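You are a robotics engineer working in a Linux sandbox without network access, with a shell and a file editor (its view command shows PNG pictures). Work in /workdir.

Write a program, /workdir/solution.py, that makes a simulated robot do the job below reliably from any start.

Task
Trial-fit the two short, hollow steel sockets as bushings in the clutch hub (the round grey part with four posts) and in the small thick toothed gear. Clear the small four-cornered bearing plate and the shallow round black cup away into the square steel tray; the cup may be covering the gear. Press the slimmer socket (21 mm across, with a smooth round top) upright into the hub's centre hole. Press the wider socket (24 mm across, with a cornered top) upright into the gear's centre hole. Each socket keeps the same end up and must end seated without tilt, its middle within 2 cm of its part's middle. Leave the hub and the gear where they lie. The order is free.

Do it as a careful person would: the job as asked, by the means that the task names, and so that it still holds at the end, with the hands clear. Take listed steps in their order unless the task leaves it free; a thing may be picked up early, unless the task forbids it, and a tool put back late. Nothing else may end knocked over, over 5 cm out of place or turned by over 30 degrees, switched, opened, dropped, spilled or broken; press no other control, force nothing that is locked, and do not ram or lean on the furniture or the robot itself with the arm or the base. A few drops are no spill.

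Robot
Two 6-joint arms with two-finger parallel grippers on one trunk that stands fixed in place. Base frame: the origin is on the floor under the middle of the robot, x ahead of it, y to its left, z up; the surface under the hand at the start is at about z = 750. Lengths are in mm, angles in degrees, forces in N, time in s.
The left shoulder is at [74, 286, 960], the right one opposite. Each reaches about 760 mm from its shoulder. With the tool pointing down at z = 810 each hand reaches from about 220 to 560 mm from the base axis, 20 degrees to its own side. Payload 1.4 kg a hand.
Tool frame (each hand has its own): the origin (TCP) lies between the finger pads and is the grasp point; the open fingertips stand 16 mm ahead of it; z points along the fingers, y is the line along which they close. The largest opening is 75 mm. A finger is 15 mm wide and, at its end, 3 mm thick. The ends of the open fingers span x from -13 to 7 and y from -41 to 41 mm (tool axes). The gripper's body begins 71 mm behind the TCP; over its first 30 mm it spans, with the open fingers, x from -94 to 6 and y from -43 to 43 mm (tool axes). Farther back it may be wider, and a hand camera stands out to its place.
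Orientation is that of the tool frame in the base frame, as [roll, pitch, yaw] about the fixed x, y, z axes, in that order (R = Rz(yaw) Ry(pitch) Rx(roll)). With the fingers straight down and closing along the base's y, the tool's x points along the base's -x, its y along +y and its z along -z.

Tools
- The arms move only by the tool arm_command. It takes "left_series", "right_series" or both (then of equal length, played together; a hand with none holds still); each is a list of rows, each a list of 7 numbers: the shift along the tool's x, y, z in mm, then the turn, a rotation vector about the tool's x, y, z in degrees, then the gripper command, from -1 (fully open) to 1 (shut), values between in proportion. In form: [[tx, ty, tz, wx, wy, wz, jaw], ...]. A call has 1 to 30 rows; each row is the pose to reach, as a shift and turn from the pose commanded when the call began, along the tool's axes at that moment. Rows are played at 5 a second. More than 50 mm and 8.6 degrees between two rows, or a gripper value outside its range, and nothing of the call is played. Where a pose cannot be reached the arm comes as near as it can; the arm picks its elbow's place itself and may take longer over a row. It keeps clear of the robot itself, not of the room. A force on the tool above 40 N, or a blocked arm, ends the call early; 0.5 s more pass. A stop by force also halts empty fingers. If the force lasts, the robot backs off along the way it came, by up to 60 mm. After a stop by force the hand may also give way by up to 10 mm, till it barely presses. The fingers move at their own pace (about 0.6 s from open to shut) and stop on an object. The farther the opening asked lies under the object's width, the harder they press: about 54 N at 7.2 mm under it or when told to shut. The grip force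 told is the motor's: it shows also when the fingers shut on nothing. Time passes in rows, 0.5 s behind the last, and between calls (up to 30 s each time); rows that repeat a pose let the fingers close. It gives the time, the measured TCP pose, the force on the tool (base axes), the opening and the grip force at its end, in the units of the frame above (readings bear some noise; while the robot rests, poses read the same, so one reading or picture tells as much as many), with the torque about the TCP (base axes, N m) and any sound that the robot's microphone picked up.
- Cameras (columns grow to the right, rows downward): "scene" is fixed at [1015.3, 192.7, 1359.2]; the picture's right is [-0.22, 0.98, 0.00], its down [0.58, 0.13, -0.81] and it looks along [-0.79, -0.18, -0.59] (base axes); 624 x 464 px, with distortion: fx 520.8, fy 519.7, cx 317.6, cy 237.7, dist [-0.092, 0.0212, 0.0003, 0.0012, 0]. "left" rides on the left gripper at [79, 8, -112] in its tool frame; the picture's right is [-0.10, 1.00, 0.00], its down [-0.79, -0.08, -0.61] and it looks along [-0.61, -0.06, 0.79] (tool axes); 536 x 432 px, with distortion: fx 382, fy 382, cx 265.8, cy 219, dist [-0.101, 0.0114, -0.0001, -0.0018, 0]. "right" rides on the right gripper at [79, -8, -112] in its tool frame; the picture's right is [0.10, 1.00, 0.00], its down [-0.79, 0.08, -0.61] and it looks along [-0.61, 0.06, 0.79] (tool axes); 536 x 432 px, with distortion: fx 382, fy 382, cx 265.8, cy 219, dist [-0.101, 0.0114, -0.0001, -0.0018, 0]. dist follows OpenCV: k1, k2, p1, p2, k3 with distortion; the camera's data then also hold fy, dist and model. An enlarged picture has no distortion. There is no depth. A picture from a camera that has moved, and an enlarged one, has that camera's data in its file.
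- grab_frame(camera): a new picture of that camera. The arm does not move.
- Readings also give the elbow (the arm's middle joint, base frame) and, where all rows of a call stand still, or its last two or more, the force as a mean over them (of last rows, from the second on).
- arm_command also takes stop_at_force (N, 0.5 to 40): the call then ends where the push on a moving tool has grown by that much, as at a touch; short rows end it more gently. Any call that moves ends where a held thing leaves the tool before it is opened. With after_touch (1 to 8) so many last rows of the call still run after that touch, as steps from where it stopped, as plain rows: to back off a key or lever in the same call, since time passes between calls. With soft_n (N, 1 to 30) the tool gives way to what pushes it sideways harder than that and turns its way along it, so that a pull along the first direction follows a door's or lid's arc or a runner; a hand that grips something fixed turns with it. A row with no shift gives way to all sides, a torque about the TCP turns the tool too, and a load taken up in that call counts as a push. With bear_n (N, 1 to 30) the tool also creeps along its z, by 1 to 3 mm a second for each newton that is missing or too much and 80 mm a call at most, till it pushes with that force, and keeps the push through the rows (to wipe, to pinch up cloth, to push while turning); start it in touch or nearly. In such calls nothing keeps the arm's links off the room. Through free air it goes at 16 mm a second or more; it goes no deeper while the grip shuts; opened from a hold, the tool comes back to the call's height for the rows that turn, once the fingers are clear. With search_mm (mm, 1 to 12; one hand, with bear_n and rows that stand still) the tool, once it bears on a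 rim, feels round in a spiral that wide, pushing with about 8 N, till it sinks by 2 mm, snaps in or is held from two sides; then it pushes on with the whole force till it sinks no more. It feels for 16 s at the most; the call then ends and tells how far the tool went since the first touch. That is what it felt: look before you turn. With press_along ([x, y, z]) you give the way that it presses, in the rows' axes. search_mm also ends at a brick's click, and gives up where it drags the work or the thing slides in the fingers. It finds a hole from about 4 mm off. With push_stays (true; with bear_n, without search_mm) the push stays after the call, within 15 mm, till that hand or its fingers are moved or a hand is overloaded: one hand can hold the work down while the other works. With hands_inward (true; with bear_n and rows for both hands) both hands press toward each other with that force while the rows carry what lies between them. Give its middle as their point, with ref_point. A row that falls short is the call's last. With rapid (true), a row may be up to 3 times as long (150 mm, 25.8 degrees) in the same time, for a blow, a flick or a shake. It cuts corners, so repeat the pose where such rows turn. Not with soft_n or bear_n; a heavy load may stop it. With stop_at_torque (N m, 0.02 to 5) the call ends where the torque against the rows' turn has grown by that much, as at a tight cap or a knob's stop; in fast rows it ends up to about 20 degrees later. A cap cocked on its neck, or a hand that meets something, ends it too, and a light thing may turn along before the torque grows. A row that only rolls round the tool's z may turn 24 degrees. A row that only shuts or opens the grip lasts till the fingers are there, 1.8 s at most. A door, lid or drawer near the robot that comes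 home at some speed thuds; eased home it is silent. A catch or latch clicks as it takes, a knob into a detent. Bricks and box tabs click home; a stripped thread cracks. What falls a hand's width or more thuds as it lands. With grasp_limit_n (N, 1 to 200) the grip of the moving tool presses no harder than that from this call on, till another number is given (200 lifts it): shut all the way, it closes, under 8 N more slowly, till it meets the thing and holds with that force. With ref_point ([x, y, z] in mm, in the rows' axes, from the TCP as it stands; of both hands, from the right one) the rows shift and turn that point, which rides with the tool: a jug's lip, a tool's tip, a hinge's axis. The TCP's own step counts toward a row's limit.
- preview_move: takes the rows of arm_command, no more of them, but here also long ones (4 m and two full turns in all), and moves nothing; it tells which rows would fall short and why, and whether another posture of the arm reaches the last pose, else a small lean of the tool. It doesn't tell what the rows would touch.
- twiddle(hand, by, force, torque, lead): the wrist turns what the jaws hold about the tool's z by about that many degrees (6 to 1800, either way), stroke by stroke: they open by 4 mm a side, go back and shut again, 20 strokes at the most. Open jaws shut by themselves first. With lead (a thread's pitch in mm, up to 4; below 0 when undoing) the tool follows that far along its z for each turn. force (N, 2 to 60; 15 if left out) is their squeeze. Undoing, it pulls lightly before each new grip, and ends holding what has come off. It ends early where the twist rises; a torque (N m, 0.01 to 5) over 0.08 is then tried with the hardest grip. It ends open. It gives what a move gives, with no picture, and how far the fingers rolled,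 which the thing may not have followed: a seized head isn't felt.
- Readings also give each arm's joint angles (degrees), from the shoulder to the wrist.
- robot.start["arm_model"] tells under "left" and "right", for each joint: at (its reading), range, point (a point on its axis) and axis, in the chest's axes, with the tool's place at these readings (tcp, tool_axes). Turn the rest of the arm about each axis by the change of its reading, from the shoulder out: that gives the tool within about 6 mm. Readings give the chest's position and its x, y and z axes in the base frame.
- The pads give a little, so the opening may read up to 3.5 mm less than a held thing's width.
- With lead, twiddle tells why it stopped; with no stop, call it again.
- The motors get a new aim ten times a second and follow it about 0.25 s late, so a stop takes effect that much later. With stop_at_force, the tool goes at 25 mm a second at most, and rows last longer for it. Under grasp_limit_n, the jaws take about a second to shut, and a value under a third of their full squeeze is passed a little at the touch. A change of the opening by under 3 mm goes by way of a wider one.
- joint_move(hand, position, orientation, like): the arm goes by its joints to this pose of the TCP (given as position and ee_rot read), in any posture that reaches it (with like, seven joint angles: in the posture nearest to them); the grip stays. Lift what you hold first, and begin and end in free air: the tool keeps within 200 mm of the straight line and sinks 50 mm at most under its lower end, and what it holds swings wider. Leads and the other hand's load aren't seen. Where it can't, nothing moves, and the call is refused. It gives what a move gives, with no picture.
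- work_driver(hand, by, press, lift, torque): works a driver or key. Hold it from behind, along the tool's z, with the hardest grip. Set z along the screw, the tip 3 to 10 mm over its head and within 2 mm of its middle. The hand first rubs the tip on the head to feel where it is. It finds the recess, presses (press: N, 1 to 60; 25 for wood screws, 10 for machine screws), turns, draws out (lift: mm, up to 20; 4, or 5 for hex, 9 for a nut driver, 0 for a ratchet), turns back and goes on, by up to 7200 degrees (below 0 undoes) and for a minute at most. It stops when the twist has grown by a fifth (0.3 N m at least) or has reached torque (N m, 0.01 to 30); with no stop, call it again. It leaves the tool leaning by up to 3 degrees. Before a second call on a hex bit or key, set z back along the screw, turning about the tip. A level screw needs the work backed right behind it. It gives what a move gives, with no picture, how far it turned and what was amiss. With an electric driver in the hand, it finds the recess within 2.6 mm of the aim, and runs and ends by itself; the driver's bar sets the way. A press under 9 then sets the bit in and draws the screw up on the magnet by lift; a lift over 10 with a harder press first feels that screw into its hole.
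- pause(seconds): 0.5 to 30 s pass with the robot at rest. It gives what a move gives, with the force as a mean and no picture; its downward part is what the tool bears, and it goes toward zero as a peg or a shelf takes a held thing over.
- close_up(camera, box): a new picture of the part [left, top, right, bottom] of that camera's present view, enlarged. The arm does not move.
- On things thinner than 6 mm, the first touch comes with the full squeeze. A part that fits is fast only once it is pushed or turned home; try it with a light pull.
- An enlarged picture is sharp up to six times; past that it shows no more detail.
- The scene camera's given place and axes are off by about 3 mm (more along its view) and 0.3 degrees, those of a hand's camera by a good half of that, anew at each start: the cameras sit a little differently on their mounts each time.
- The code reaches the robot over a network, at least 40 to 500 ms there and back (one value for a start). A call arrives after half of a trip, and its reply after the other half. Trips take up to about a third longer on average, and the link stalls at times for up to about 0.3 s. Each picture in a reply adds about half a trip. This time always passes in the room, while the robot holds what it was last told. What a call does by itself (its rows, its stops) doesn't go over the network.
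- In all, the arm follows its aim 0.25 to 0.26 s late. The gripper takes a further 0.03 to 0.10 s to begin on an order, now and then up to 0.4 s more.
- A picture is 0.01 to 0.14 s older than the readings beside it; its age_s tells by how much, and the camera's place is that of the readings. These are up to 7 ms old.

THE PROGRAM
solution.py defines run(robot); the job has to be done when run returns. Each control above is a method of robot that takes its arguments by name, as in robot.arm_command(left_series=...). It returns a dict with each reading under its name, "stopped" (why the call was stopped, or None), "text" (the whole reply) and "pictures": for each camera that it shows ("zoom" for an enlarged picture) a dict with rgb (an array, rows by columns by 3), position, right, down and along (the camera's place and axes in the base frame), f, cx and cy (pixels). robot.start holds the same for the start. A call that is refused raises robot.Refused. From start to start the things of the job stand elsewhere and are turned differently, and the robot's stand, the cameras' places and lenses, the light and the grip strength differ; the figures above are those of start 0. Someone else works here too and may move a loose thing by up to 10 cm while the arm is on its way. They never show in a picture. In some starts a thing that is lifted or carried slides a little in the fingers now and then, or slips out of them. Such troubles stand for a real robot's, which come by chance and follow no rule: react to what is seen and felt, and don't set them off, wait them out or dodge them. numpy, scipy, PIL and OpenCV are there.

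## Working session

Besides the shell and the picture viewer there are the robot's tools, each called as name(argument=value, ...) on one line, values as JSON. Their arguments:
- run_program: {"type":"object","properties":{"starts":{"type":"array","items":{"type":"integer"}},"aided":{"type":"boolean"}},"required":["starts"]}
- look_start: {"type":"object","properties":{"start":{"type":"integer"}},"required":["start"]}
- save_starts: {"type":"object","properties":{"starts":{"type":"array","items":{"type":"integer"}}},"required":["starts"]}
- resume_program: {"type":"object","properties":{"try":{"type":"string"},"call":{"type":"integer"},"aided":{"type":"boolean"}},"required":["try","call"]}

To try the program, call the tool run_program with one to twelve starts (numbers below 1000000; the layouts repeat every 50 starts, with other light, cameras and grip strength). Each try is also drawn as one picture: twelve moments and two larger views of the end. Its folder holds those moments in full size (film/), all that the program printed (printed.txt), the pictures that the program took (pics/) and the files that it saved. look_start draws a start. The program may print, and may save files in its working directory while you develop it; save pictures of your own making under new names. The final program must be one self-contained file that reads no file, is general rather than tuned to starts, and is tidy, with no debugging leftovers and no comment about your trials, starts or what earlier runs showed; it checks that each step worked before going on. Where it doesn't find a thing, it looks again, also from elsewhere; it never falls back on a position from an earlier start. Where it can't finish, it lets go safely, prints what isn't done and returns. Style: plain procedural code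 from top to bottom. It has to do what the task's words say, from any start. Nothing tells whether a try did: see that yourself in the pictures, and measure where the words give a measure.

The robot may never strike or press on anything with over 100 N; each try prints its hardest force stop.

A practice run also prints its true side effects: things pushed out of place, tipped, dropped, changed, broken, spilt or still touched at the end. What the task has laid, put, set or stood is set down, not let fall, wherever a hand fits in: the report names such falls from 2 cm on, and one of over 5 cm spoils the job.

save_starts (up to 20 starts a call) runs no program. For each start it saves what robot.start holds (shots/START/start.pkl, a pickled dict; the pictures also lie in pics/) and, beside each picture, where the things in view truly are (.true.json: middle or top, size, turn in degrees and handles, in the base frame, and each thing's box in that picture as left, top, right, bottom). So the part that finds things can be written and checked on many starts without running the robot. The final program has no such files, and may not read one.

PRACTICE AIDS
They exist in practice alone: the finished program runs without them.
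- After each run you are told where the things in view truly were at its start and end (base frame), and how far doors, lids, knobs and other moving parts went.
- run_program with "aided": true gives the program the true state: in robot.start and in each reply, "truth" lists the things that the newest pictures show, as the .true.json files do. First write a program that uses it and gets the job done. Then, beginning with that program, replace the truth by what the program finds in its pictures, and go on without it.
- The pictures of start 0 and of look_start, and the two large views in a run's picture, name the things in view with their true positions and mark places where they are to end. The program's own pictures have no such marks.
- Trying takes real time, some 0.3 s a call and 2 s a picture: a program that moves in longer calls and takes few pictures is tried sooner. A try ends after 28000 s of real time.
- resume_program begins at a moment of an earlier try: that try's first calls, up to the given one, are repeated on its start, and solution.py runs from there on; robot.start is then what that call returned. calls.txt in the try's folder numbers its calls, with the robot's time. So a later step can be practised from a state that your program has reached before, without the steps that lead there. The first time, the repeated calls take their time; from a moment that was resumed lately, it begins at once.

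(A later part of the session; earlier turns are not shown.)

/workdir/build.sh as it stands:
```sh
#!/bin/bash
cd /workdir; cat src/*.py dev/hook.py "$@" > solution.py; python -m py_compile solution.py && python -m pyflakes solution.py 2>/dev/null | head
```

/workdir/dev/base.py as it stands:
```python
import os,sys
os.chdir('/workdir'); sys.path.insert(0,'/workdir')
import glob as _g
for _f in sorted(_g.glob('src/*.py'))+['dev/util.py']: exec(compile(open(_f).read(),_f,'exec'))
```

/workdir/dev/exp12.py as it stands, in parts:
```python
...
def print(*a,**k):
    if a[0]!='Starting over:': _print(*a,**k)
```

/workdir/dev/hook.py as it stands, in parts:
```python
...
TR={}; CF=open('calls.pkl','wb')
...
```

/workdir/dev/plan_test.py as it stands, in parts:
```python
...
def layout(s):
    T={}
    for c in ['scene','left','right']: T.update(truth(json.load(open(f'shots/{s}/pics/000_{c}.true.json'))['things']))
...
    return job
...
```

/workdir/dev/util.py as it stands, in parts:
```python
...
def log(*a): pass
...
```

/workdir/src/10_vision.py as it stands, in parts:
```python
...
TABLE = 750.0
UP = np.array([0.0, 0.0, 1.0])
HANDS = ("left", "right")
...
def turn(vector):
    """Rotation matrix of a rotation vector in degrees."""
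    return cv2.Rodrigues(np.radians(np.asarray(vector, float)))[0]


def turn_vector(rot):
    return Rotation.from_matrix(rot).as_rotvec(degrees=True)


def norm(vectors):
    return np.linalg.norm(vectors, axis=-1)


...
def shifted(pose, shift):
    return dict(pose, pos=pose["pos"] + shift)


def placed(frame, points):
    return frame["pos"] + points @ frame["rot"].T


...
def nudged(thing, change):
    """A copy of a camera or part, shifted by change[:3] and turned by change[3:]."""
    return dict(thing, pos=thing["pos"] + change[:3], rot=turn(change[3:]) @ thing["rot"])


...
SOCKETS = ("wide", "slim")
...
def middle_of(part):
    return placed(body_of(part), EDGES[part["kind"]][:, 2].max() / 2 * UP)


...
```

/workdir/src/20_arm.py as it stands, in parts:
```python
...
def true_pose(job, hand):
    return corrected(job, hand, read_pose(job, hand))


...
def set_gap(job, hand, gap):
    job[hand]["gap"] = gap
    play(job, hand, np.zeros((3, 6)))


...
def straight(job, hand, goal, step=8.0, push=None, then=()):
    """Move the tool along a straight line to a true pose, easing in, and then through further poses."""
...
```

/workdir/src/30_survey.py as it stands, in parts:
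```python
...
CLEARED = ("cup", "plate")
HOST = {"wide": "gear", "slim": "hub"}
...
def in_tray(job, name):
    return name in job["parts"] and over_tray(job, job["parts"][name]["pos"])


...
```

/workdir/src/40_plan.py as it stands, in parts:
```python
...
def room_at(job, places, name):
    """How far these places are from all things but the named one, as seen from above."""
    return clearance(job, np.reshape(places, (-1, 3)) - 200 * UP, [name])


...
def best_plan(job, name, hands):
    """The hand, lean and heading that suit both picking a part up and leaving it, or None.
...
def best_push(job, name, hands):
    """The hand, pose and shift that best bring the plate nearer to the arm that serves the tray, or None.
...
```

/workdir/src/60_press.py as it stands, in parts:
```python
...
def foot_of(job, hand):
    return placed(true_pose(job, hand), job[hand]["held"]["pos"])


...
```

run_program(starts=[88,89,100,101,102,103,104,105,106,158])

```text
start 88: the program ran to its end; ended at 703 s after 325 calls; force stops 0; side effects: none; picture: runs/045_start88/film.png
truly, at the start (base frame, mm): clutch lifter plate middle [650.0, -31.0, 756.0], turned -90.0 degrees; steel soaking tray middle [455.0, 170.0, 770.0], turned -2.0 degrees; socket middle [456.0, -107.0, 764.0], turned 84.0 degrees; clutch hub middle [560.0, -20.0, 766.0], turned -90.0 degrees; oil spinner cup middle [460.0, -160.0, 772.0], turned -90.0 degrees; socket middle [395.0, -129.0, 764.0], turned -14.0 degrees; primary drive gear middle [460.0, -160.0, 757.0], turned -90.0 degrees; wire brush middle [365.0, -520.0, 770.0], turned 88.0 degrees; used clutch spring middle [688.0, -157.0, 762.0], turned -123.0 degrees; low round stool middle [666.0, 303.0, 833.0], turned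 -90.0 degrees; used clutch spring middle [698.0, -141.0, 762.0], turned -123.0 degrees
truly, at the end (base frame, mm): clutch lifter plate middle [420.0, 207.0, 760.0], turned -29.0 degrees; steel soaking tray middle [455.0, 170.0, 770.0], turned -2.0 degrees; socket middle [563.0, -21.0, 768.0], turned 45.0 degrees; clutch hub middle [563.0, -21.0, 766.0], turned -90.0 degrees; oil spinner cup middle [491.0, 169.0, 761.0], turned -58.0 degrees; socket middle [460.0, -160.0, 765.0], turned -62.0 degrees; primary drive gear middle [460.0, -160.0, 757.0], turned -90.0 degrees; wire brush middle [365.0, -520.0, 770.0], turned 88.0 degrees; blue plastic scraper middle [474.0, -494.0, 761.0], turned 85.0 degrees; oily grey rag middle [390.0, -800.0, 758.0], its own corners [[451.0, -723.0, 751.0], [485.0, -812.0, 751.0], [361.0, -906.0, 751.0], [301.0, -789.0, 749.0]], 72% lying open
All done.
real 1249 s, cpu 205, calls 325, pics 208

start 89: the program ran to its end; ended at 1120 s after 639 calls; force stops 0; side effects: none; picture: runs/045_start89/film.png
truly, at the start (base frame, mm): clutch lifter plate middle [700.0, 19.0, 756.0], turned -90.0 degrees; steel soaking tray middle [461.0, 253.0, 770.0], turned -52.0 degrees; socket middle [409.0, -86.0, 764.0], turned 144.0 degrees; clutch hub middle [481.0, 23.0, 766.0], turned 26.0 degrees; oil spinner cup middle [510.0, -110.0, 772.0], turned -90.0 degrees; socket middle [525.0, -282.0, 764.0], turned -98.0 degrees; primary drive gear middle [510.0, -110.0, 757.0], turned -90.0 degrees; wire brush middle [415.0, -470.0, 770.0], turned 88.0 degrees; blue plastic scraper middle [524.0, -444.0, 761.0], turned 85.0 degrees
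truly, at the end (base frame, mm): clutch lifter plate middle [468.0, 304.0, 760.0], turned -41.0 degrees; steel soaking tray middle [461.0, 253.0, 770.0], turned -52.0 degrees; socket middle [551.0, -12.0, 768.0], turned 163.0 degrees; clutch hub middle [551.0, -12.0, 766.0], turned 28.0 degrees; oil spinner cup middle [513.0, 248.0, 761.0], turned -54.0 degrees; socket middle [510.0, -109.0, 765.0], turned -78.0 degrees; primary drive gear middle [510.0, -109.0, 757.0], turned -88.0 degrees; wire brush middle [415.0, -470.0, 770.0], turned 88.0 degrees; oily grey rag middle [440.0, -750.0, 758.0], its own corners [[501.0, -673.0, 751.0], [535.0, -762.0, 751.0], [411.0, -856.0, 751.0], [351.0, -739.0, 749.0]], 72% lying open
Starting over: the wide socket is not as it was thought to be
Starting over: the hub is not where it was thought to be
All done.
real 2050 s, cpu 481, calls 639, pics 423

start 100: the program ran to its end; ended at 753 s after 412 calls; force stops 0; side effects: none; picture: runs/045_start100/film.png
truly, at the start (base frame, mm): clutch lifter plate middle [600.0, -31.0, 756.0], turned -90.0 degrees; steel soaking tray middle [378.0, 172.0, 770.0], turned 34.0 degrees; socket middle [286.0, -55.0, 764.0], turned -41.0 degrees; clutch hub middle [429.0, -39.0, 766.0], turned 176.0 degrees; oil spinner cup middle [410.0, -160.0, 772.0], turned -90.0 degrees; socket middle [291.0, -195.0, 764.0], turned 52.0 degrees; primary drive gear middle [410.0, -160.0, 757.0], turned -90.0 degrees; low round stool middle [616.0, 303.0, 833.0], turned -90.0 degrees; small nut middle [654.0, 143.0, 752.0], turned -80.0 degrees; wire brush middle [315.0, -520.0, 770.0], turned 88.0 degrees; used clutch spring middle [638.0, -157.0, 762.0], turned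 -123.0 degrees; used clutch spring middle [648.0, -141.0, 762.0], turned -123.0 degrees; used clutch spring middle [658.0, -125.0, 762.0], turned -123.0 degrees
truly, at the end (base frame, mm): clutch lifter plate middle [427.0, 162.0, 760.0], turned -78.0 degrees; steel soaking tray middle [378.0, 172.0, 770.0], turned 34.0 degrees; socket middle [430.0, -38.0, 768.0], turned -95.0 degrees; clutch hub middle [430.0, -38.0, 766.0], turned 175.0 degrees; oil spinner cup middle [346.0, 149.0, 761.0], turned -68.0 degrees; socket middle [412.0, -160.0, 765.0], turned 0.0 degrees; primary drive gear middle [412.0, -160.0, 757.0], turned -88.0 degrees; wire brush middle [315.0, -520.0, 770.0], turned 88.0 degrees; oily grey rag middle [340.0, -800.0, 758.0], its own corners [[401.0, -723.0, 751.0], [435.0, -812.0, 751.0], [311.0, -906.0, 751.0], [251.0, -789.0, 749.0]], 72% lying open; blue plastic scraper middle [424.0, -494.0, 761.0], turned 85.0 degrees
Starting over: the wide socket is not as it was thought to be
All done.
real 1435 s, cpu 254, calls 412, pics 269

start 101: the program ran to its end; ended at 602 s after 358 calls; force stops 0; side effects: none; picture: runs/045_start101/film.png
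truly, at the start (base frame, mm): clutch lifter plate middle [650.0, 69.0, 756.0], turned -90.0 degrees; steel soaking tray middle [408.0, 279.0, 770.0], turned -124.0 degrees; socket middle [464.0, 134.0, 764.0], turned 44.0 degrees; clutch hub middle [560.0, 80.0, 766.0], turned -90.0 degrees; oil spinner cup middle [460.0, -60.0, 772.0], turned -90.0 degrees; socket middle [364.0, -118.0, 764.0], turned -124.0 degrees; primary drive gear middle [460.0, -60.0, 757.0], turned -90.0 degrees; wire brush middle [365.0, -420.0, 770.0], turned 88.0 degrees; low round stool middle [666.0, 403.0, 833.0], turned -90.0 degrees; small nut middle [704.0, 243.0, 752.0], turned -80.0 degrees
truly, at the end (base frame, mm): clutch lifter plate middle [398.0, 327.0, 760.0], turned -94.0 degrees; steel soaking tray middle [408.0, 279.0, 770.0], turned -124.0 degrees; socket middle [559.0, 80.0, 768.0], turned 47.0 degrees; clutch hub middle [559.0, 80.0, 766.0], turned -88.0 degrees; oil spinner cup middle [437.0, 260.0, 761.0], turned -69.0 degrees; socket middle [465.0, -59.0, 765.0], turned -169.0 degrees; primary drive gear middle [464.0, -59.0, 757.0], turned -91.0 degrees; wire brush middle [365.0, -420.0, 770.0], turned 88.0 degrees; oily grey rag middle [390.0, -700.0, 758.0], its own corners [[451.0, -623.0, 751.0], [485.0, -712.0, 751.0], [361.0, -806.0, 751.0], [301.0, -689.0, 749.0]], 72% lying open; blue plastic scraper middle [474.0, -394.0, 761.0], turned 85.0 degrees
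All done.
real 1207 s, cpu 225, calls 358, pics 220

start 102: the program ran to its end; ended at 548 s after 324 calls; force stops 0; side effects: none; picture: runs/045_start102/film.png
truly, at the start (base frame, mm): clutch lifter plate middle [533.0, 164.0, 756.0], turned -109.0 degrees; steel soaking tray middle [355.0, 326.0, 770.0], turned 89.0 degrees; socket middle [266.0, 194.0, 764.0], turned 87.0 degrees; clutch hub middle [342.0, 61.0, 766.0], turned 88.0 degrees; oil spinner cup middle [360.0, -60.0, 772.0], turned -90.0 degrees; socket middle [283.0, -181.0, 764.0], turned 68.0 degrees; primary drive gear middle [360.0, -60.0, 757.0], turned -90.0 degrees; low round stool middle [566.0, 403.0, 833.0], turned -90.0 degrees; small nut middle [604.0, 243.0, 752.0], turned -80.0 degrees; used clutch spring middle [588.0, -57.0, 762.0], turned -123.0 degrees; wire brush middle [265.0, -420.0, 770.0], turned 88.0 degrees; used clutch spring middle [598.0, -41.0, 762.0], turned -123.0 degrees; used clutch spring middle [608.0, -25.0, 762.0], turned -123.0 degrees; socket extension bar middle [644.0, 102.0, 763.0], turned -90.0 degrees; used clutch spring middle [640.0, -27.0, 770.0], turned -90.0 degrees; blue plastic scraper middle [374.0, -394.0, 761.0], turned 85.0 degrees
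truly, at the end (base frame, mm): clutch lifter plate middle [388.0, 289.0, 760.0], turned -95.0 degrees; steel soaking tray middle [355.0, 326.0, 770.0], turned 89.0 degrees; socket middle [342.0, 60.0, 768.0], turned 44.0 degrees; clutch hub middle [342.0, 60.0, 766.0], turned 89.0 degrees; oil spinner cup middle [318.0, 325.0, 761.0], turned -32.0 degrees; socket middle [361.0, -60.0, 765.0], turned 18.0 degrees; primary drive gear middle [360.0, -60.0, 757.0], turned -89.0 degrees; oily grey rag middle [290.0, -700.0, 758.0], its own corners [[351.0, -623.0, 751.0], [385.0, -712.0, 751.0], [261.0, -806.0, 751.0], [201.0, -689.0, 749.0]], 72% lying open; wire brush middle [265.0, -420.0, 770.0], turned 88.0 degrees; blue plastic scraper middle [374.0, -394.0, 761.0], turned 85.0 degrees; long cover bolt middle [285.0, -890.0, 758.0], turned 166.0 degrees; long cover bolt middle [271.0, -890.0, 758.0], turned -7.0 degrees; long cover bolt middle [306.0, -890.0, 758.0], turned 166.0 degrees; long cover bolt middle [292.0, -890.0, 758.0], turned -14.0 degrees; long cover bolt middle [326.0, -890.0, 758.0], turned 166.0 degrees; steel bolt dish middle [320.0, -890.0, 766.0], turned -90.0 degrees
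All done.
real 1182 s, cpu 217, calls 324, pics 204

start 103: the program ran to its end; ended at 637 s after 393 calls; force stops 0; side effects: none; picture: runs/045_start103/film.png
truly, at the start (base frame, mm): clutch lifter plate middle [689.0, 47.0, 756.0], turned 177.0 degrees; steel soaking tray middle [445.0, 259.0, 770.0], turned -119.0 degrees; socket middle [403.0, 10.0, 764.0], turned -79.0 degrees; clutch hub middle [509.0, 3.0, 766.0], turned -73.0 degrees; oil spinner cup middle [510.0, -110.0, 772.0], turned -90.0 degrees; socket middle [419.0, -241.0, 764.0], turned -135.0 degrees; primary drive gear middle [510.0, -110.0, 757.0], turned -90.0 degrees; wire brush middle [415.0, -470.0, 770.0], turned 88.0 degrees; blue plastic scraper middle [524.0, -444.0, 761.0], turned 85.0 degrees
truly, at the end (base frame, mm): clutch lifter plate middle [426.0, 310.0, 760.0], turned 176.0 degrees; steel soaking tray middle [445.0, 259.0, 770.0], turned -119.0 degrees; socket middle [510.0, 3.0, 768.0], turned -73.0 degrees; clutch hub middle [510.0, 3.0, 766.0], turned -73.0 degrees; oil spinner cup middle [475.0, 243.0, 761.0], turned -56.0 degrees; socket middle [511.0, -111.0, 765.0], turned -119.0 degrees; primary drive gear middle [511.0, -111.0, 757.0], turned -88.0 degrees; wire brush middle [415.0, -470.0, 770.0], turned 88.0 degrees; oily grey rag middle [440.0, -750.0, 758.0], its own corners [[501.0, -673.0, 751.0], [535.0, -762.0, 751.0], [411.0, -856.0, 751.0], [351.0, -739.0, 749.0]], 72% lying open
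All done.
real 1330 s, cpu 255, calls 393, pics 248

start 104: the program ran to its end; ended at 708 s after 412 calls; force stops 0; side effects: none; picture: runs/045_start104/film.png
truly, at the start (base frame, mm): clutch lifter plate middle [650.0, -31.0, 756.0], turned -90.0 degrees; steel soaking tray middle [424.0, 184.0, 770.0], turned -161.0 degrees; socket middle [472.0, -41.0, 764.0], turned -7.0 degrees; clutch hub middle [560.0, -20.0, 766.0], turned -90.0 degrees; oil spinner cup middle [460.0, -160.0, 772.0], turned -90.0 degrees; socket middle [325.0, -226.0, 764.0], turned -51.0 degrees; primary drive gear middle [460.0, -160.0, 757.0], turned -90.0 degrees; wire brush middle [365.0, -520.0, 770.0], turned 88.0 degrees; low round stool middle [666.0, 303.0, 833.0], turned -90.0 degrees; used clutch spring middle [688.0, -157.0, 762.0], turned -123.0 degrees
truly, at the end (base frame, mm): clutch lifter plate middle [470.0, 162.0, 760.0], turned -92.0 degrees; steel soaking tray middle [424.0, 184.0, 770.0], turned -161.0 degrees; socket middle [561.0, -19.0, 768.0], turned -46.0 degrees; clutch hub middle [561.0, -19.0, 766.0], turned -91.0 degrees; oil spinner cup middle [390.0, 173.0, 761.0], turned -69.0 degrees; socket middle [461.0, -160.0, 765.0], turned -37.0 degrees; primary drive gear middle [461.0, -160.0, 757.0], turned -89.0 degrees; wire brush middle [365.0, -520.0, 770.0], turned 88.0 degrees; blue plastic scraper middle [474.0, -494.0, 761.0], turned 85.0 degrees; oily grey rag middle [390.0, -800.0, 758.0], its own corners [[451.0, -723.0, 751.0], [485.0, -812.0, 751.0], [361.0, -906.0, 751.0], [301.0, -789.0, 749.0]], 72% lying open
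Starting over: the right arm was stopped: stopped in row 1 (right hand): the held thing left the tool; the commanded pose is now the measured one
Starting over: the wide socket is not as it was thought to be
All done.
real 1487 s, cpu 276, calls 412, pics 272

start 105: the program ran to its end; ended at 525 s after 340 calls; force stops 0; side effects: none; picture: runs/045_start105/film.png
truly, at the start (base frame, mm): clutch lifter plate middle [473.0, -375.0, 756.0], turned -135.0 degrees; steel soaking tray middle [460.0, -56.0, 770.0], turned 84.0 degrees; socket middle [373.0, -199.0, 764.0], turned 73.0 degrees; clutch hub middle [414.0, -286.0, 766.0], turned 43.0 degrees; oil spinner cup middle [248.0, -332.0, 772.0], turned -135.0 degrees; socket middle [227.0, -446.0, 764.0], turned 70.0 degrees; primary drive gear middle [248.0, -332.0, 757.0], turned -135.0 degrees; blue plastic scraper middle [21.0, -578.0, 761.0], turned 40.0 degrees; wire brush middle [-74.0, -520.0, 770.0], turned 43.0 degrees; used clutch spring middle [411.0, -491.0, 762.0], turned -168.0 degrees; small washer middle [254.0, -783.0, 751.0], turned -135.0 degrees; black side panel middle [427.0, -567.0, 762.0], turned -135.0 degrees; clutch flange bolt middle [425.0, -589.0, 757.0], turned 30.0 degrees; used clutch spring middle [429.0, -487.0, 762.0], turned -168.0 degrees; clutch flange bolt middle [444.0, -593.0, 757.0], turned 19.0 degrees; used clutch spring middle [448.0, -483.0, 762.0], turned -168.0 degrees
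truly, at the end (base frame, mm): clutch lifter plate middle [500.0, -23.0, 760.0], turned -95.0 degrees; steel soaking tray middle [460.0, -56.0, 770.0], turned 84.0 degrees; socket middle [415.0, -286.0, 768.0], turned 43.0 degrees; clutch hub middle [415.0, -286.0, 766.0], turned 43.0 degrees; oil spinner cup middle [422.0, -54.0, 761.0], turned -106.0 degrees; socket middle [251.0, -335.0, 765.0], turned 100.0 degrees; primary drive gear middle [251.0, -335.0, 757.0], turned -136.0 degrees; blue plastic scraper middle [21.0, -578.0, 761.0], turned 40.0 degrees; wire brush middle [-74.0, -520.0, 770.0], turned 43.0 degrees; small washer middle [254.0, -783.0, 751.0], turned -135.0 degrees; black side panel middle [427.0, -567.0, 762.0], turned -135.0 degrees; used clutch spring middle [411.0, -491.0, 762.0], turned -168.0 degrees; clutch flange bolt middle [425.0, -589.0, 757.0], turned 30.0 degrees; used clutch spring middle [429.0, -487.0, 762.0], turned -168.0 degrees; clutch flange bolt middle [444.0, -593.0, 757.0], turned 19.0 degrees; new friction plate middle [-59.0, -858.0, 760.0], turned -102.0 degrees
Starting over: the plate is not where it was thought to be
All done.
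real 1220 s, cpu 245, calls 340, pics 227

start 106: the program ran to its end; ended at 624 s after 350 calls; force stops 0; side effects: none; picture: runs/045_start106/film.png
truly, at the start (base frame, mm): clutch lifter plate middle [643.0, 78.0, 756.0], turned -17.0 degrees; steel soaking tray middle [414.0, 156.0, 770.0], turned 141.0 degrees; socket middle [393.0, -42.0, 764.0], turned 119.0 degrees; clutch hub middle [499.0, -41.0, 766.0], turned -1.0 degrees; oil spinner cup middle [460.0, -160.0, 772.0], turned -90.0 degrees; socket middle [402.0, -246.0, 764.0], turned 137.0 degrees; primary drive gear middle [460.0, -160.0, 757.0], turned -90.0 degrees; wire brush middle [365.0, -520.0, 770.0], turned 88.0 degrees; blue plastic scraper middle [474.0, -494.0, 761.0], turned 85.0 degrees; used clutch spring middle [688.0, -157.0, 762.0], turned -123.0 degrees; used clutch spring middle [698.0, -141.0, 762.0], turned -123.0 degrees; used clutch spring middle [708.0, -125.0, 762.0], turned -123.0 degrees; low round stool middle [666.0, 303.0, 833.0], turned -90.0 degrees
truly, at the end (base frame, mm): clutch lifter plate middle [464.0, 163.0, 760.0], turned -17.0 degrees; steel soaking tray middle [414.0, 156.0, 770.0], turned 141.0 degrees; socket middle [500.0, -41.0, 768.0], turned 89.0 degrees; clutch hub middle [500.0, -41.0, 766.0], turned -1.0 degrees; oil spinner cup middle [389.0, 127.0, 761.0], turned -56.0 degrees; socket middle [461.0, -158.0, 765.0], turned 148.0 degrees; primary drive gear middle [461.0, -158.0, 757.0], turned -89.0 degrees; wire brush middle [365.0, -520.0, 770.0], turned 88.0 degrees; blue plastic scraper middle [474.0, -494.0, 761.0], turned 85.0 degrees; oily grey rag middle [390.0, -800.0, 758.0], its own corners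 [[451.0, -723.0, 751.0], [485.0, -812.0, 751.0], [361.0, -906.0, 751.0], [301.0, -789.0, 749.0]], 72% lying open
All done.
real 1250 s, cpu 206, calls 350, pics 219

start 158: the program ran to its end; ended at 746 s after 389 calls; force stops 0; side effects: none; picture: runs/045_start158/film.png
truly, at the start (base frame, mm): clutch lifter plate middle [700.0, 19.0, 756.0], turned -90.0 degrees; steel soaking tray middle [475.0, 272.0, 770.0], turned 38.0 degrees; socket middle [501.0, 78.0, 764.0], turned 119.0 degrees; clutch hub middle [590.0, 39.0, 766.0], turned 2.0 degrees; oil spinner cup middle [510.0, -110.0, 772.0], turned -90.0 degrees; socket middle [464.0, -242.0, 764.0], turned -10.0 degrees; primary drive gear middle [510.0, -110.0, 757.0], turned -90.0 degrees
truly, at the end (base frame, mm): clutch lifter plate middle [468.0, 221.0, 760.0], turned -53.0 degrees; steel soaking tray middle [475.0, 272.0, 770.0], turned 38.0 degrees; socket middle [591.0, 36.0, 768.0], turned 91.0 degrees; clutch hub middle [591.0, 36.0, 766.0], turned 1.0 degrees; oil spinner cup middle [503.0, 295.0, 761.0], turned -33.0 degrees; socket middle [511.0, -109.0, 765.0], turned 3.0 degrees; primary drive gear middle [511.0, -109.0, 757.0], turned -93.0 degrees; wire brush middle [415.0, -470.0, 770.0], turned 88.0 degrees; oily grey rag middle [440.0, -750.0, 758.0], its own corners [[501.0, -673.0, 751.0], [535.0, -762.0, 751.0], [411.0, -856.0, 751.0], [351.0, -739.0, 749.0]], 72% lying open
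All done.
real 1352 s, cpu 219, calls 389, pics 242
```

```bash
cd /workdir && grep -E "^STEP|TROUBLE|search hub|sighted posts|LAND" runs/045_start89/log.txt | cut -c1-90 | tail -12; cat dev/plan_test.py | head -30; cat > dev/moves.py <<'E'
import glob,re,numpy as np
seen=set()
for f in sorted(glob.glob('/workdir/runs/0[2-9]*/log.txt')):
    T=open(f).read()
    if 'test drop' in T: continue
    P={}; flag=None; st=f.split('start')[1].split('/')[0]
    for l in T.split('\n'):
        m=re.match(r'TROUBLE the (\w+) (socket )?is not',l)
        if m: flag=m[1]
        if l.startswith('STEP'): flag=None
        new=re.findall(r'search (\w+) \[(.*?)\]',l)+re.findall(r"'(wide|slim)', array\(\[(.*?)\]",l)
        for n,p in new:
            p=np.array(p.replace(',',' ').split()[:2],float)
            if n==flag and n in P and 20<np.linalg.norm(p-P[n])<120 and (st,n) not in seen:
                seen.add((st,n)); print(st,n,*P[n].astype(int),'>',*p.astype(int),'d%d'%np.linalg.norm(p-P[n]),end='; ')
            P[n]=p
E
python dev/moves.py
```

```text
  LAND 2 [-2.  -0.1  0.1]
  search hub [477.1  21.7 750. ] [0. 0.] 0.92
STEP slim
  sighted posts [478.   21.9 750. ] [0.9 0.2 0. ] [0. 0.] 0.09 yaw -1.7 0
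TROUBLE the hub is not where it was thought to be
  search hub [544.3 -12.  750. ] [0. 0.] 0.92
STEP slim
  sighted posts [544.9 -11.7 750. ] [0.6 0.3 0. ] [0. 0.] 0.88 yaw 61.3 0
  LAND 2 [-1.7  1.2 -0.7]
  sighted posts [545.  -11.3 750. ] [0.1 0.1 0. ] [0. 0.] 0.78 yaw 61.2 0
  sighted posts [546.9 -12.6 750. ] [-0.3 -0.1  0. ] [0. 0.] 0.87 yaw 61.4 0
  search hub [546.7 -13.  750. ] [0. 0.] 0.93
exec(open('/workdir/dev/base.py').read())
def layout(s):
    T={}
    for c in ['scene','left','right']: T.update(truth(json.load(open(f'shots/{s}/pics/000_{c}.true.json'))['things']))
    job={'last resort':False,'parts':{n:dict(kind=n,pos=np.r_[t['centre'][:2],t['foot_top_z'][0]],rot=turn([0,0,t['yaw']+45*(n=='plate')])) for n,t in T.items()}}
    for h in HANDS: job[h]={'error':np.zeros(6),'failed':[]}
    return job
if __name__=='__main__':
  for s in map(int,sys.argv[1:]):
    job=layout(s); out='%2d'%s; t=time.time()
    for n in('cup','plate','wide','slim'):
        p=best_plan(job,n)
        if p:
            h,hd,l=p; q=joints_of(h,grip_pose(n,job['parts'][n]['pos'],hd,l)); c2,spot,h2=best_delivery(job,h,n,l,GRIP_WIDTH[n]); q2=joints_of(h,grip_pose(n,spot,h2,l))
            out+=' | %s %s l%2d a%3d e%3d/%3d c%.1f'%(n,h[0],l,hd-bearing(job['parts'][n]['pos']-BASE[h]),q[2],q2[2],c2); job['parts'][n]['pos']=spot-14*UP*(n in SOCKETS)
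        else: out+=' | %s NONE L%.0f R%.0f          '%(n,*[norm((job['parts'][n]['pos']-BASE[h])[:2]) for h in HANDS])
    print(out,'%.0fs'%(time.time()-t))
1 wide 361 -127 > 411 -179 d72; 2 wide 283 -181 > 243 -98 d92; 28 slim 431 81 > 411 0 d83; 3 slim 406 4 > 401 -88 d93; 8 slim 495 81 > 413 114 d87; 15 plate 604 -32 > 613 -67 d35; 17 wide 401 -166 > 483 -224 d100; 19 wide 469 -149 > 502 -79 d77; 22 wide 288 -253 > 367 -268 d79; 0 wide 200 188 > 297 257 d119; 33 wide 418 -64 > 376 32 d104; 33 hub 471 54 > 527 -19 d93; 35 plate 643 69 > 660 145 d77; 35 wide 363 -299 > 455 -349 d104; 37 wide 420 -36 > 407 9 d46; 50 plate 593 -27 > 529 -82 d84; 108 slim 496 79 > 408 95 d89; 62 plate 557 18 > 567 110 d92; 68 plate 641 68 > 651 141 d74; 69 plate 595 198 > 513 228 d86; 70 wide 542 -243 > 536 -292 d49; 78 slim 426 79 > 477 117 d63; 82 plate 601 18 > 641 26 d40; 104 wide 323 -232 > 366 -297 d77; 105 plate 474 -373 > 542 -308 d93; 89 hub 477 21 > 544 -12 d75; 
```

```bash
cd /workdir && cat > dev/h1.py <<'E'
__name__='x'
exec(open('/workdir/dev/plan_test.py').read())
rng=np.random.default_rng(int(sys.argv[1])); t=time.time(); n=0
while time.time()-t<400:
    s=rng.integers(40)
    try: job=layout(s)
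    except Exception: continue
    P=job['parts']
    if not {'cup','gear','hub','tray','plate','wide','slim'}<=set(P): continue
    m=rng.choice(['wide','slim','hub','plate','tray','wide','slim'])
    P[m]['pos']=P[m]['pos']+turn([0,0,rng.uniform(0,360)])@[rng.uniform(50,100),0,0]
    if room_at(job,P[m]['pos'],m)<{'hub':66,'plate':44,'tray':120}.get(m,24): continue
    name={'hub':'slim','tray':'cup'}.get(m,m)
    if name!='cup': P['cup']['pos']=placed(P['tray'],np.array([36,36,4.]))
    if name in SOCKETS: del P['plate']
    if name=='slim': P['wide']['pos']=P['gear']['pos']+UP
    n+=1
    p=best_plan(job,name,HANDS) or name=='plate' and best_push(job,name,HANDS)
    if not p:
        job['last resort']=True; p=best_plan(job,name,HANDS)
        print(s,m,P[m]['pos'][:2].round(),'|',name,P[name]['pos'][:2].round(),'to',P[HOST.get(name,'tray')]['pos'][:2].round(),'resort' if p else 'NONE','room %.0f'%room_at(job,P[m]['pos'],m))
print(n)
E
(OMP_NUM_THREADS=1 python dev/h1.py 1 > /tmp/h1 & OMP_NUM_THREADS=1 python dev/h1.py 2 > /tmp/h2; wait); cat /tmp/h1 /tmp/h2 | sort -k2,2 | awk '{c[$2" "$(NF-2)]++; if(c[$2" "$(NF-2)]<=7)print} END{for(k in c)print k,c[k]}' 2>/dev/null || (cat /tmp/h1 /tmp/h2 | awk 'NF==1{print; next}{k=$2" "$(NF-2); c[k]++; if(c[k]<=7)print} END{for(k in c)print k,c[k]}' | sort -k2,2)
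```

```text
1300
1385
plate NONE 8
slim NONE 1
wide NONE 3
39 plate [770. -39.] | plate [770. -39.] to [461. 253.] NONE room 239
39 plate [779.  54.] | plate [779.  54.] to [461. 253.] NONE room 243
7 plate [632. 248.] | plate [632. 248.] to [499. 249.] NONE room 47
8 plate [747.  -4.] | plate [747.  -4.] to [475. 272.] NONE room 107
8 plate [748.  -6.] | plate [748.  -6.] to [475. 272.] NONE room 108
8 plate [763. -32.] | plate [763. -32.] to [475. 272.] NONE room 131
8 plate [766.  60.] | plate [766.  60.] to [475. 272.] NONE room 121
15 slim [268. 140.] | slim [268. 140.] to [510. -20.] NONE room 27
12 wide [ 194. -275.] | wide [ 194. -275.] to [ 360. -110.] NONE room 28
12 wide [ 196. -254.] | wide [ 196. -254.] to [ 360. -110.] NONE room 30
31 wide [ 191. -291.] | wide [ 191. -291.] to [ 410. -110.] NONE room 25
```

```bash
cd /workdir && cp -r src src_bak7 && cat > dev/exp15.py <<'E'
# practice only: drop cup and plate at the tray's wall
MOST_TRIES=6
ORDER=('cup','plate'); DROP={'cup':2,'plate':2}
_carry=carry
def carry(job,hand,goal):
    name=job[hand]['held']['kind']
    if sys._getframe(1).f_code.co_name=='clear_away' and DROP[name]:
        rng=np.random.default_rng(int(abs(goal['pos'].sum())*1000)); DROP[name]-=1
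        tray=job['parts']['tray']; start=true_pose(job,hand); d=85+rng.uniform(2,24)
        change=np.r_[goal['pos']-start['pos'],turn_vector(goal['rot']@start['rot'].T)]
        for s in np.linspace(0,1,200):
            p=nudged(start,change*s)
            if abs((placed(p,job[hand]['held']['pos'])-tray['pos'])@tray['rot'][:,:2]).max()<d: break
        _carry(job,hand,p)
        if foot_of(job,hand)[2]<TABLE+45: straight(job,hand,shifted(true_pose(job,hand),(TABLE+49-foot_of(job,hand)[2])*UP))
        job[hand].pop('held'); set_gap(job,hand,75)
        raise RuntimeError('test drop %d'%(d-85))
    return _carry(job,hand,goal)
_survey=survey
def survey(job):
    _survey(job); P=job['parts']
    for n in CLEARED:
        if n in TR and DROP[n]<2 and not (in_tray(job,n) and TR[n]['centre'][2]<763): log('SURVEY',n,np.array(TR[n]['centre'],int),TR[n]['tilt'],'seen',(middle_of(P[n]).round(),P[n]['kind'][0],round(np.degrees(np.arccos(min(1,P[n]['rot'][2,2]))))) if n in P else None)
_print=print
def print(*a,**k):
    if a[0]!='Starting over:': _print(*a,**k)
E
./build.sh dev/exp15.py
```

```text
(no output)
```

run_program(starts=[13,15,16,19,24,26], aided=true)

```text
start 13: the program ran to its end; ended at 1054 s after 540 calls; force stops 0; side effects: none; picture: runs/046_start13/film.png
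truly, at the start (base frame, mm): clutch lifter plate middle [650.0, -31.0, 756.0], turned -90.0 degrees; steel soaking tray middle [425.0, 262.0, 770.0], turned -50.0 degrees; socket middle [516.0, 67.0, 764.0], turned -39.0 degrees; clutch hub middle [512.0, -23.0, 766.0], turned -98.0 degrees; oil spinner cup middle [460.0, -160.0, 772.0], turned -90.0 degrees; socket middle [386.0, -128.0, 764.0], turned 153.0 degrees; primary drive gear middle [460.0, -160.0, 757.0], turned -90.0 degrees; used clutch spring middle [688.0, -157.0, 762.0], turned -123.0 degrees; wire brush middle [365.0, -520.0, 770.0], turned 88.0 degrees; used clutch spring middle [698.0, -141.0, 762.0], turned -123.0 degrees; used clutch spring middle [708.0, -125.0, 762.0], turned -123.0 degrees; low round stool middle [666.0, 303.0, 833.0], turned -90.0 degrees
truly, at the end (base frame, mm): clutch lifter plate middle [373.0, 266.0, 760.0], turned -141.0 degrees; steel soaking tray middle [424.0, 262.0, 770.0], turned -50.0 degrees; socket middle [516.0, 67.0, 764.0], turned -39.0 degrees; clutch hub middle [512.0, -23.0, 766.0], turned -98.0 degrees; oil spinner cup middle [505.0, 174.0, 757.0], turned -104.0 degrees; socket middle [386.0, -128.0, 764.0], turned 153.0 degrees; primary drive gear middle [460.0, -160.0, 757.0], turned -90.0 degrees; wire brush middle [365.0, -520.0, 770.0], turned 88.0 degrees; blue plastic scraper middle [474.0, -494.0, 761.0], turned 85.0 degrees; oily grey rag middle [390.0, -800.0, 758.0], its own corners [[451.0, -723.0, 751.0], [485.0, -812.0, 751.0], [361.0, -906.0, 751.0], [301.0, -789.0, 749.0]], 72% lying open
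Not done: cup
real 2185 s, cpu 688, calls 540, pics 418

start 15: the program ran to its end; ended at 687 s after 332 calls; force stops 0; side effects: none; picture: runs/046_start15/film.png
truly, at the start (base frame, mm): clutch lifter plate middle [600.0, -31.0, 756.0], turned -90.0 degrees; steel soaking tray middle [366.0, 197.0, 770.0], turned 26.0 degrees; socket middle [309.0, 56.0, 764.0], turned -66.0 degrees; clutch hub middle [510.0, -20.0, 766.0], turned -90.0 degrees; oil spinner cup middle [410.0, -160.0, 772.0], turned -90.0 degrees; socket middle [382.0, -345.0, 764.0], turned -145.0 degrees; primary drive gear middle [410.0, -160.0, 757.0], turned -90.0 degrees; wire brush middle [315.0, -520.0, 770.0], turned 88.0 degrees; used clutch spring middle [638.0, -157.0, 762.0], turned -123.0 degrees; used clutch spring middle [648.0, -141.0, 762.0], turned -123.0 degrees; used clutch spring middle [658.0, -125.0, 762.0], turned -123.0 degrees; blue plastic scraper middle [424.0, -494.0, 761.0], turned 85.0 degrees; low round stool middle [616.0, 303.0, 833.0], turned -90.0 degrees
truly, at the end (base frame, mm): clutch lifter plate middle [318.0, 214.0, 760.0], turned 117.0 degrees; steel soaking tray middle [365.0, 198.0, 770.0], turned 26.0 degrees; socket middle [309.0, 56.0, 764.0], turned -66.0 degrees; clutch hub middle [509.0, -20.0, 766.0], turned -90.0 degrees; oil spinner cup middle [400.0, 212.0, 761.0], turned -16.0 degrees; socket middle [382.0, -345.0, 764.0], turned -145.0 degrees; primary drive gear middle [410.0, -160.0, 757.0], turned -90.0 degrees; wire brush middle [315.0, -520.0, 770.0], turned 88.0 degrees; blue plastic scraper middle [424.0, -494.0, 761.0], turned 85.0 degrees; oily grey rag middle [340.0, -800.0, 758.0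], its own corners [[401.0, -723.0, 751.0], [435.0, -812.0, 751.0], [311.0, -906.0, 751.0], [251.0, -789.0, 749.0]], 72% lying open
All done.
real 1262 s, cpu 309, calls 332, pics 225

start 16: the program ran to its end; ended at 1786 s after 807 calls; force stops 0; side effects: none; picture: runs/046_start16/film.png
truly, at the start (base frame, mm): clutch lifter plate middle [600.0, 19.0, 756.0], turned -90.0 degrees; steel soaking tray middle [374.0, 274.0, 770.0], turned 166.0 degrees; socket middle [333.0, 6.0, 764.0], turned 117.0 degrees; clutch hub middle [408.0, 94.0, 766.0], turned -1.0 degrees; oil spinner cup middle [410.0, -110.0, 772.0], turned -90.0 degrees; socket middle [341.0, -218.0, 764.0], turned -101.0 degrees; primary drive gear middle [410.0, -110.0, 757.0], turned -90.0 degrees; wire brush middle [315.0, -470.0, 770.0], turned 88.0 degrees; used clutch spring middle [638.0, -107.0, 762.0], turned -123.0 degrees; blue plastic scraper middle [424.0, -444.0, 761.0], turned 85.0 degrees; low round stool middle [616.0, 353.0, 833.0], turned -90.0 degrees; used clutch spring middle [648.0, -91.0, 762.0], turned -123.0 degrees; small nut middle [654.0, 193.0, 752.0], turned -80.0 degrees; used clutch spring middle [658.0, -75.0, 762.0], turned -123.0 degrees; used clutch spring middle [690.0, -77.0, 770.0], turned -90.0 degrees
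truly, at the end (base frame, mm): clutch lifter plate middle [331.0, 249.0, 760.0], turned 31.0 degrees; steel soaking tray middle [374.0, 274.0, 770.0], turned 166.0 degrees; socket middle [333.0, 6.0, 764.0], turned 117.0 degrees; clutch hub middle [408.0, 94.0, 766.0], turned -1.0 degrees; oil spinner cup middle [409.0, 266.0, 761.0], turned 16.0 degrees; socket middle [341.0, -218.0, 764.0], turned -101.0 degrees; primary drive gear middle [410.0, -110.0, 757.0], turned -90.0 degrees; wire brush middle [315.0, -470.0, 770.0], turned 88.0 degrees; oily grey rag middle [340.0, -750.0, 758.0], its own corners [[401.0, -673.0, 751.0], [435.0, -762.0, 751.0], [311.0, -856.0, 751.0], [251.0, -739.0, 749.0]], 72% lying open; blue plastic scraper middle [424.0, -444.0, 761.0], turned 85.0 degrees
All done.
real 3118 s, cpu 1138, calls 807, pics 640

start 19: the program ran to its end; ended at 723 s after 318 calls; force stops 0; side effects: none; picture: runs/046_start19/film.png
truly, at the start (base frame, mm): clutch lifter plate middle [595.0, 192.0, 756.0], turned -12.0 degrees; steel soaking tray middle [432.0, 348.0, 770.0], turned 102.0 degrees; socket middle [358.0, 28.0, 764.0], turned -18.0 degrees; clutch hub middle [560.0, 80.0, 766.0], turned -90.0 degrees; oil spinner cup middle [460.0, -60.0, 772.0], turned -90.0 degrees; socket middle [473.0, -146.0, 764.0], turned -134.0 degrees; primary drive gear middle [460.0, -60.0, 757.0], turned -90.0 degrees; wire brush middle [365.0, -420.0, 770.0], turned 88.0 degrees
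truly, at the end (base frame, mm): clutch lifter plate middle [504.0, 262.0, 776.0], turned -14.0 degrees; steel soaking tray middle [432.0, 349.0, 770.0], turned 102.0 degrees; socket middle [358.0, 28.0, 764.0], turned -18.0 degrees; clutch hub middle [560.0, 80.0, 766.0], turned -90.0 degrees; oil spinner cup middle [463.0, 355.0, 761.0], turned 39.0 degrees; socket middle [473.0, -146.0, 764.0], turned -134.0 degrees; primary drive gear middle [460.0, -60.0, 757.0], turned -90.0 degrees; wire brush middle [365.0, -420.0, 770.0], turned 88.0 degrees; oily grey rag middle [390.0, -700.0, 758.0], its own corners [[451.0, -623.0, 751.0], [485.0, -712.0, 751.0], [361.0, -806.0, 751.0], [301.0, -689.0, 749.0]], 72% lying open; blue plastic scraper middle [474.0, -394.0, 761.0], turned 85.0 degrees
Not done: plate
real 1620 s, cpu 501, calls 318, pics 241

start 24: the program ran to its end; ended at 1963 s after 849 calls; force stops 0; side effects: none; picture: runs/046_start24/film.png
truly, at the start (base frame, mm): clutch lifter plate middle [600.0, -31.0, 756.0], turned -90.0 degrees; steel soaking tray middle [356.0, 229.0, 770.0], turned 153.0 degrees; socket middle [335.0, -11.0, 764.0], turned -36.0 degrees; clutch hub middle [510.0, -20.0, 766.0], turned -90.0 degrees; oil spinner cup middle [410.0, -160.0, 772.0], turned -90.0 degrees; socket middle [386.0, -305.0, 764.0], turned 118.0 degrees; primary drive gear middle [410.0, -160.0, 757.0], turned -90.0 degrees; wire brush middle [315.0, -520.0, 770.0], turned 88.0 degrees; used clutch spring middle [638.0, -157.0, 762.0], turned -123.0 degrees; used clutch spring middle [648.0, -141.0, 762.0], turned -123.0 degrees; used clutch spring middle [658.0, -125.0, 762.0], turned -123.0 degrees
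truly, at the end (base frame, mm): clutch lifter plate middle [321.0, 246.0, 760.0], turned 122.0 degrees; steel soaking tray middle [355.0, 230.0, 770.0], turned 153.0 degrees; socket middle [335.0, -11.0, 764.0], turned -36.0 degrees; clutch hub middle [510.0, -20.0, 766.0], turned -90.0 degrees; oil spinner cup middle [359.0, 117.0, 778.0], turned -39.0 degrees; socket middle [386.0, -305.0, 764.0], turned 118.0 degrees; primary drive gear middle [410.0, -160.0, 757.0], turned -90.0 degrees; wire brush middle [315.0, -520.0, 770.0], turned 88.0 degrees; blue plastic scraper middle [424.0, -494.0, 761.0], turned 85.0 degrees; oily grey rag middle [340.0, -800.0, 758.0], its own corners [[401.0, -723.0, 751.0], [435.0, -812.0, 751.0], [311.0, -906.0, 751.0], [251.0, -789.0, 749.0]], 72% lying open
Not done: cup
real 3383 s, cpu 1265, calls 849, pics 709

start 26: the program ran to its end; ended at 741 s after 369 calls; force stops 0; side effects: none; picture: runs/046_start26/film.png
truly, at the start (base frame, mm): clutch lifter plate middle [550.0, 19.0, 756.0], turned -90.0 degrees; steel soaking tray middle [333.0, 207.0, 770.0], turned 104.0 degrees; socket middle [348.0, -53.0, 764.0], turned 15.0 degrees; clutch hub middle [460.0, 30.0, 766.0], turned -90.0 degrees; oil spinner cup middle [360.0, -110.0, 772.0], turned -90.0 degrees; socket middle [279.0, -75.0, 764.0], turned -177.0 degrees; primary drive gear middle [360.0, -110.0, 757.0], turned -90.0 degrees; low round stool middle [566.0, 353.0, 833.0], turned -90.0 degrees; small nut middle [604.0, 193.0, 752.0], turned -80.0 degrees; socket extension bar middle [644.0, 52.0, 763.0], turned -90.0 degrees; used clutch spring middle [608.0, -75.0, 762.0], turned -123.0 degrees; used clutch spring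 middle [598.0, -91.0, 762.0], turned -123.0 degrees; used clutch spring middle [588.0, -107.0, 762.0], turned -123.0 degrees; wire brush middle [265.0, -470.0, 770.0], turned 88.0 degrees; used clutch spring middle [640.0, -77.0, 770.0], turned -90.0 degrees
truly, at the end (base frame, mm): clutch lifter plate middle [345.0, 155.0, 770.0], turned -114.0 degrees; steel soaking tray middle [333.0, 207.0, 770.0], turned 104.0 degrees; socket middle [348.0, -53.0, 764.0], turned 15.0 degrees; clutch hub middle [460.0, 29.0, 766.0], turned -89.0 degrees; oil spinner cup middle [376.0, 184.0, 761.0], turned -43.0 degrees; socket middle [279.0, -75.0, 764.0], turned -177.0 degrees; primary drive gear middle [360.0, -110.0, 757.0], turned -90.0 degrees; wire brush middle [265.0, -470.0, 770.0], turned 88.0 degrees; oily grey rag middle [290.0, -750.0, 758.0], its own corners [[351.0, -673.0, 751.0], [385.0, -762.0, 751.0], [261.0, -856.0, 751.0], [201.0, -739.0, 749.0]], 72% lying open; blue plastic scraper middle [374.0, -444.0, 761.0], turned 85.0 degrees
All done.
real 1540 s, cpu 370, calls 369, pics 253
```

```bash
cd /workdir && ls && wc -l src/* && cat steps.sh lg.sh show.sh final.sh build.sh && ./final.sh && ls runs | tail -12
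```

```text
__pycache__
build.sh
dev
final.sh
kin.py
lg.sh
mf.py
mont.py
pics
runs
shots
show.sh
solution.py
src
src_bak1
src_bak2
src_bak3
src_bak4
src_bak5
src_bak6
src_bak7
start0
steps.sh
summ.py
summ2.py
t1.py
t2.py
t3.py
t4.py
t5.py
t6.py
t7.py
t8.py
tilts.sh
v
    9 src/00_head.py
  481 src/10_vision.py
  323 src/20_arm.py
  342 src/30_survey.py
  199 src/40_plan.py
  186 src/50_handle.py
  150 src/60_press.py
   85 src/70_run.py
 1775 total
#!/bin/bash
# steps.sh run [pattern]
grep -E "${2:-^(STEP|TROUBLE|SURVEY|Trace|.*Error)}" /workdir/runs/$1/log.txt | sed 's/np.float64//g; s/array//g; s/\(\.[0-9][0-9]\)[0-9]*/\1/g; s/[](),[]//g; s/\. / /g; s/  */ /g; s/SURVEY/S/; s/ true//g; s/as it was thought to be//; s/where it was thought to be/there/' | cut -c1-110 | uniq | tr '\n' ';' | sed 's/STEP/\n*/g'; echo
#!/bin/bash
# lg.sh run step-index [lines]
awk '/^STEP/{n++} n=='$2 /workdir/runs/$1/log.txt | grep -vE "search|options|zoom" | sed 's/  */ /g; s/np.float64//g; s/ shift.*\] \[/ tw[/; s/ look pic//; s/\.0,/,/g; s/\(\.[0-9]\)[0-9]*/\1/g; s/ t[0-9]* \([lr]\) / \1/; s/,//g; s/EXTRA {.stops so.*//; s/EXTRA.*hand):/STOP/; s/; the comm.*//; s/\(gap [0-9.]*\) [0-9.]*/\1/' | cut -c1-120 | head -${3:-60}
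#!/bin/bash
# show.sh run step [pattern]
awk '/^STEP/{p=($2=="'$2'")} p' /workdir/runs/$1/log.txt | grep -E "${3:-^(STEP|TROUBLE|  LAND|  LIFT|  REGRIP|  ROCK|  load)}" | cut -c1-140 | sed 's/  */ /g; s/\[ /[/g; s/ ROCK hd//; s/ true//; s/array//g; s/tilt /t/g'
#!/bin/bash
cd /workdir; cat src/*.py | grep -vE '^\s*log\(' > solution.py; python -m py_compile solution.py && python -m pyflakes solution.py 2>/dev/null | head
#!/bin/bash
cd /workdir; cat src/*.py dev/hook.py "$@" > solution.py; python -m py_compile solution.py && python -m pyflakes solution.py 2>/dev/null | head
045_start104
045_start105
045_start106
045_start158
045_start88
045_start89
046_start13
046_start15
046_start16
046_start19
046_start24
046_start26
```

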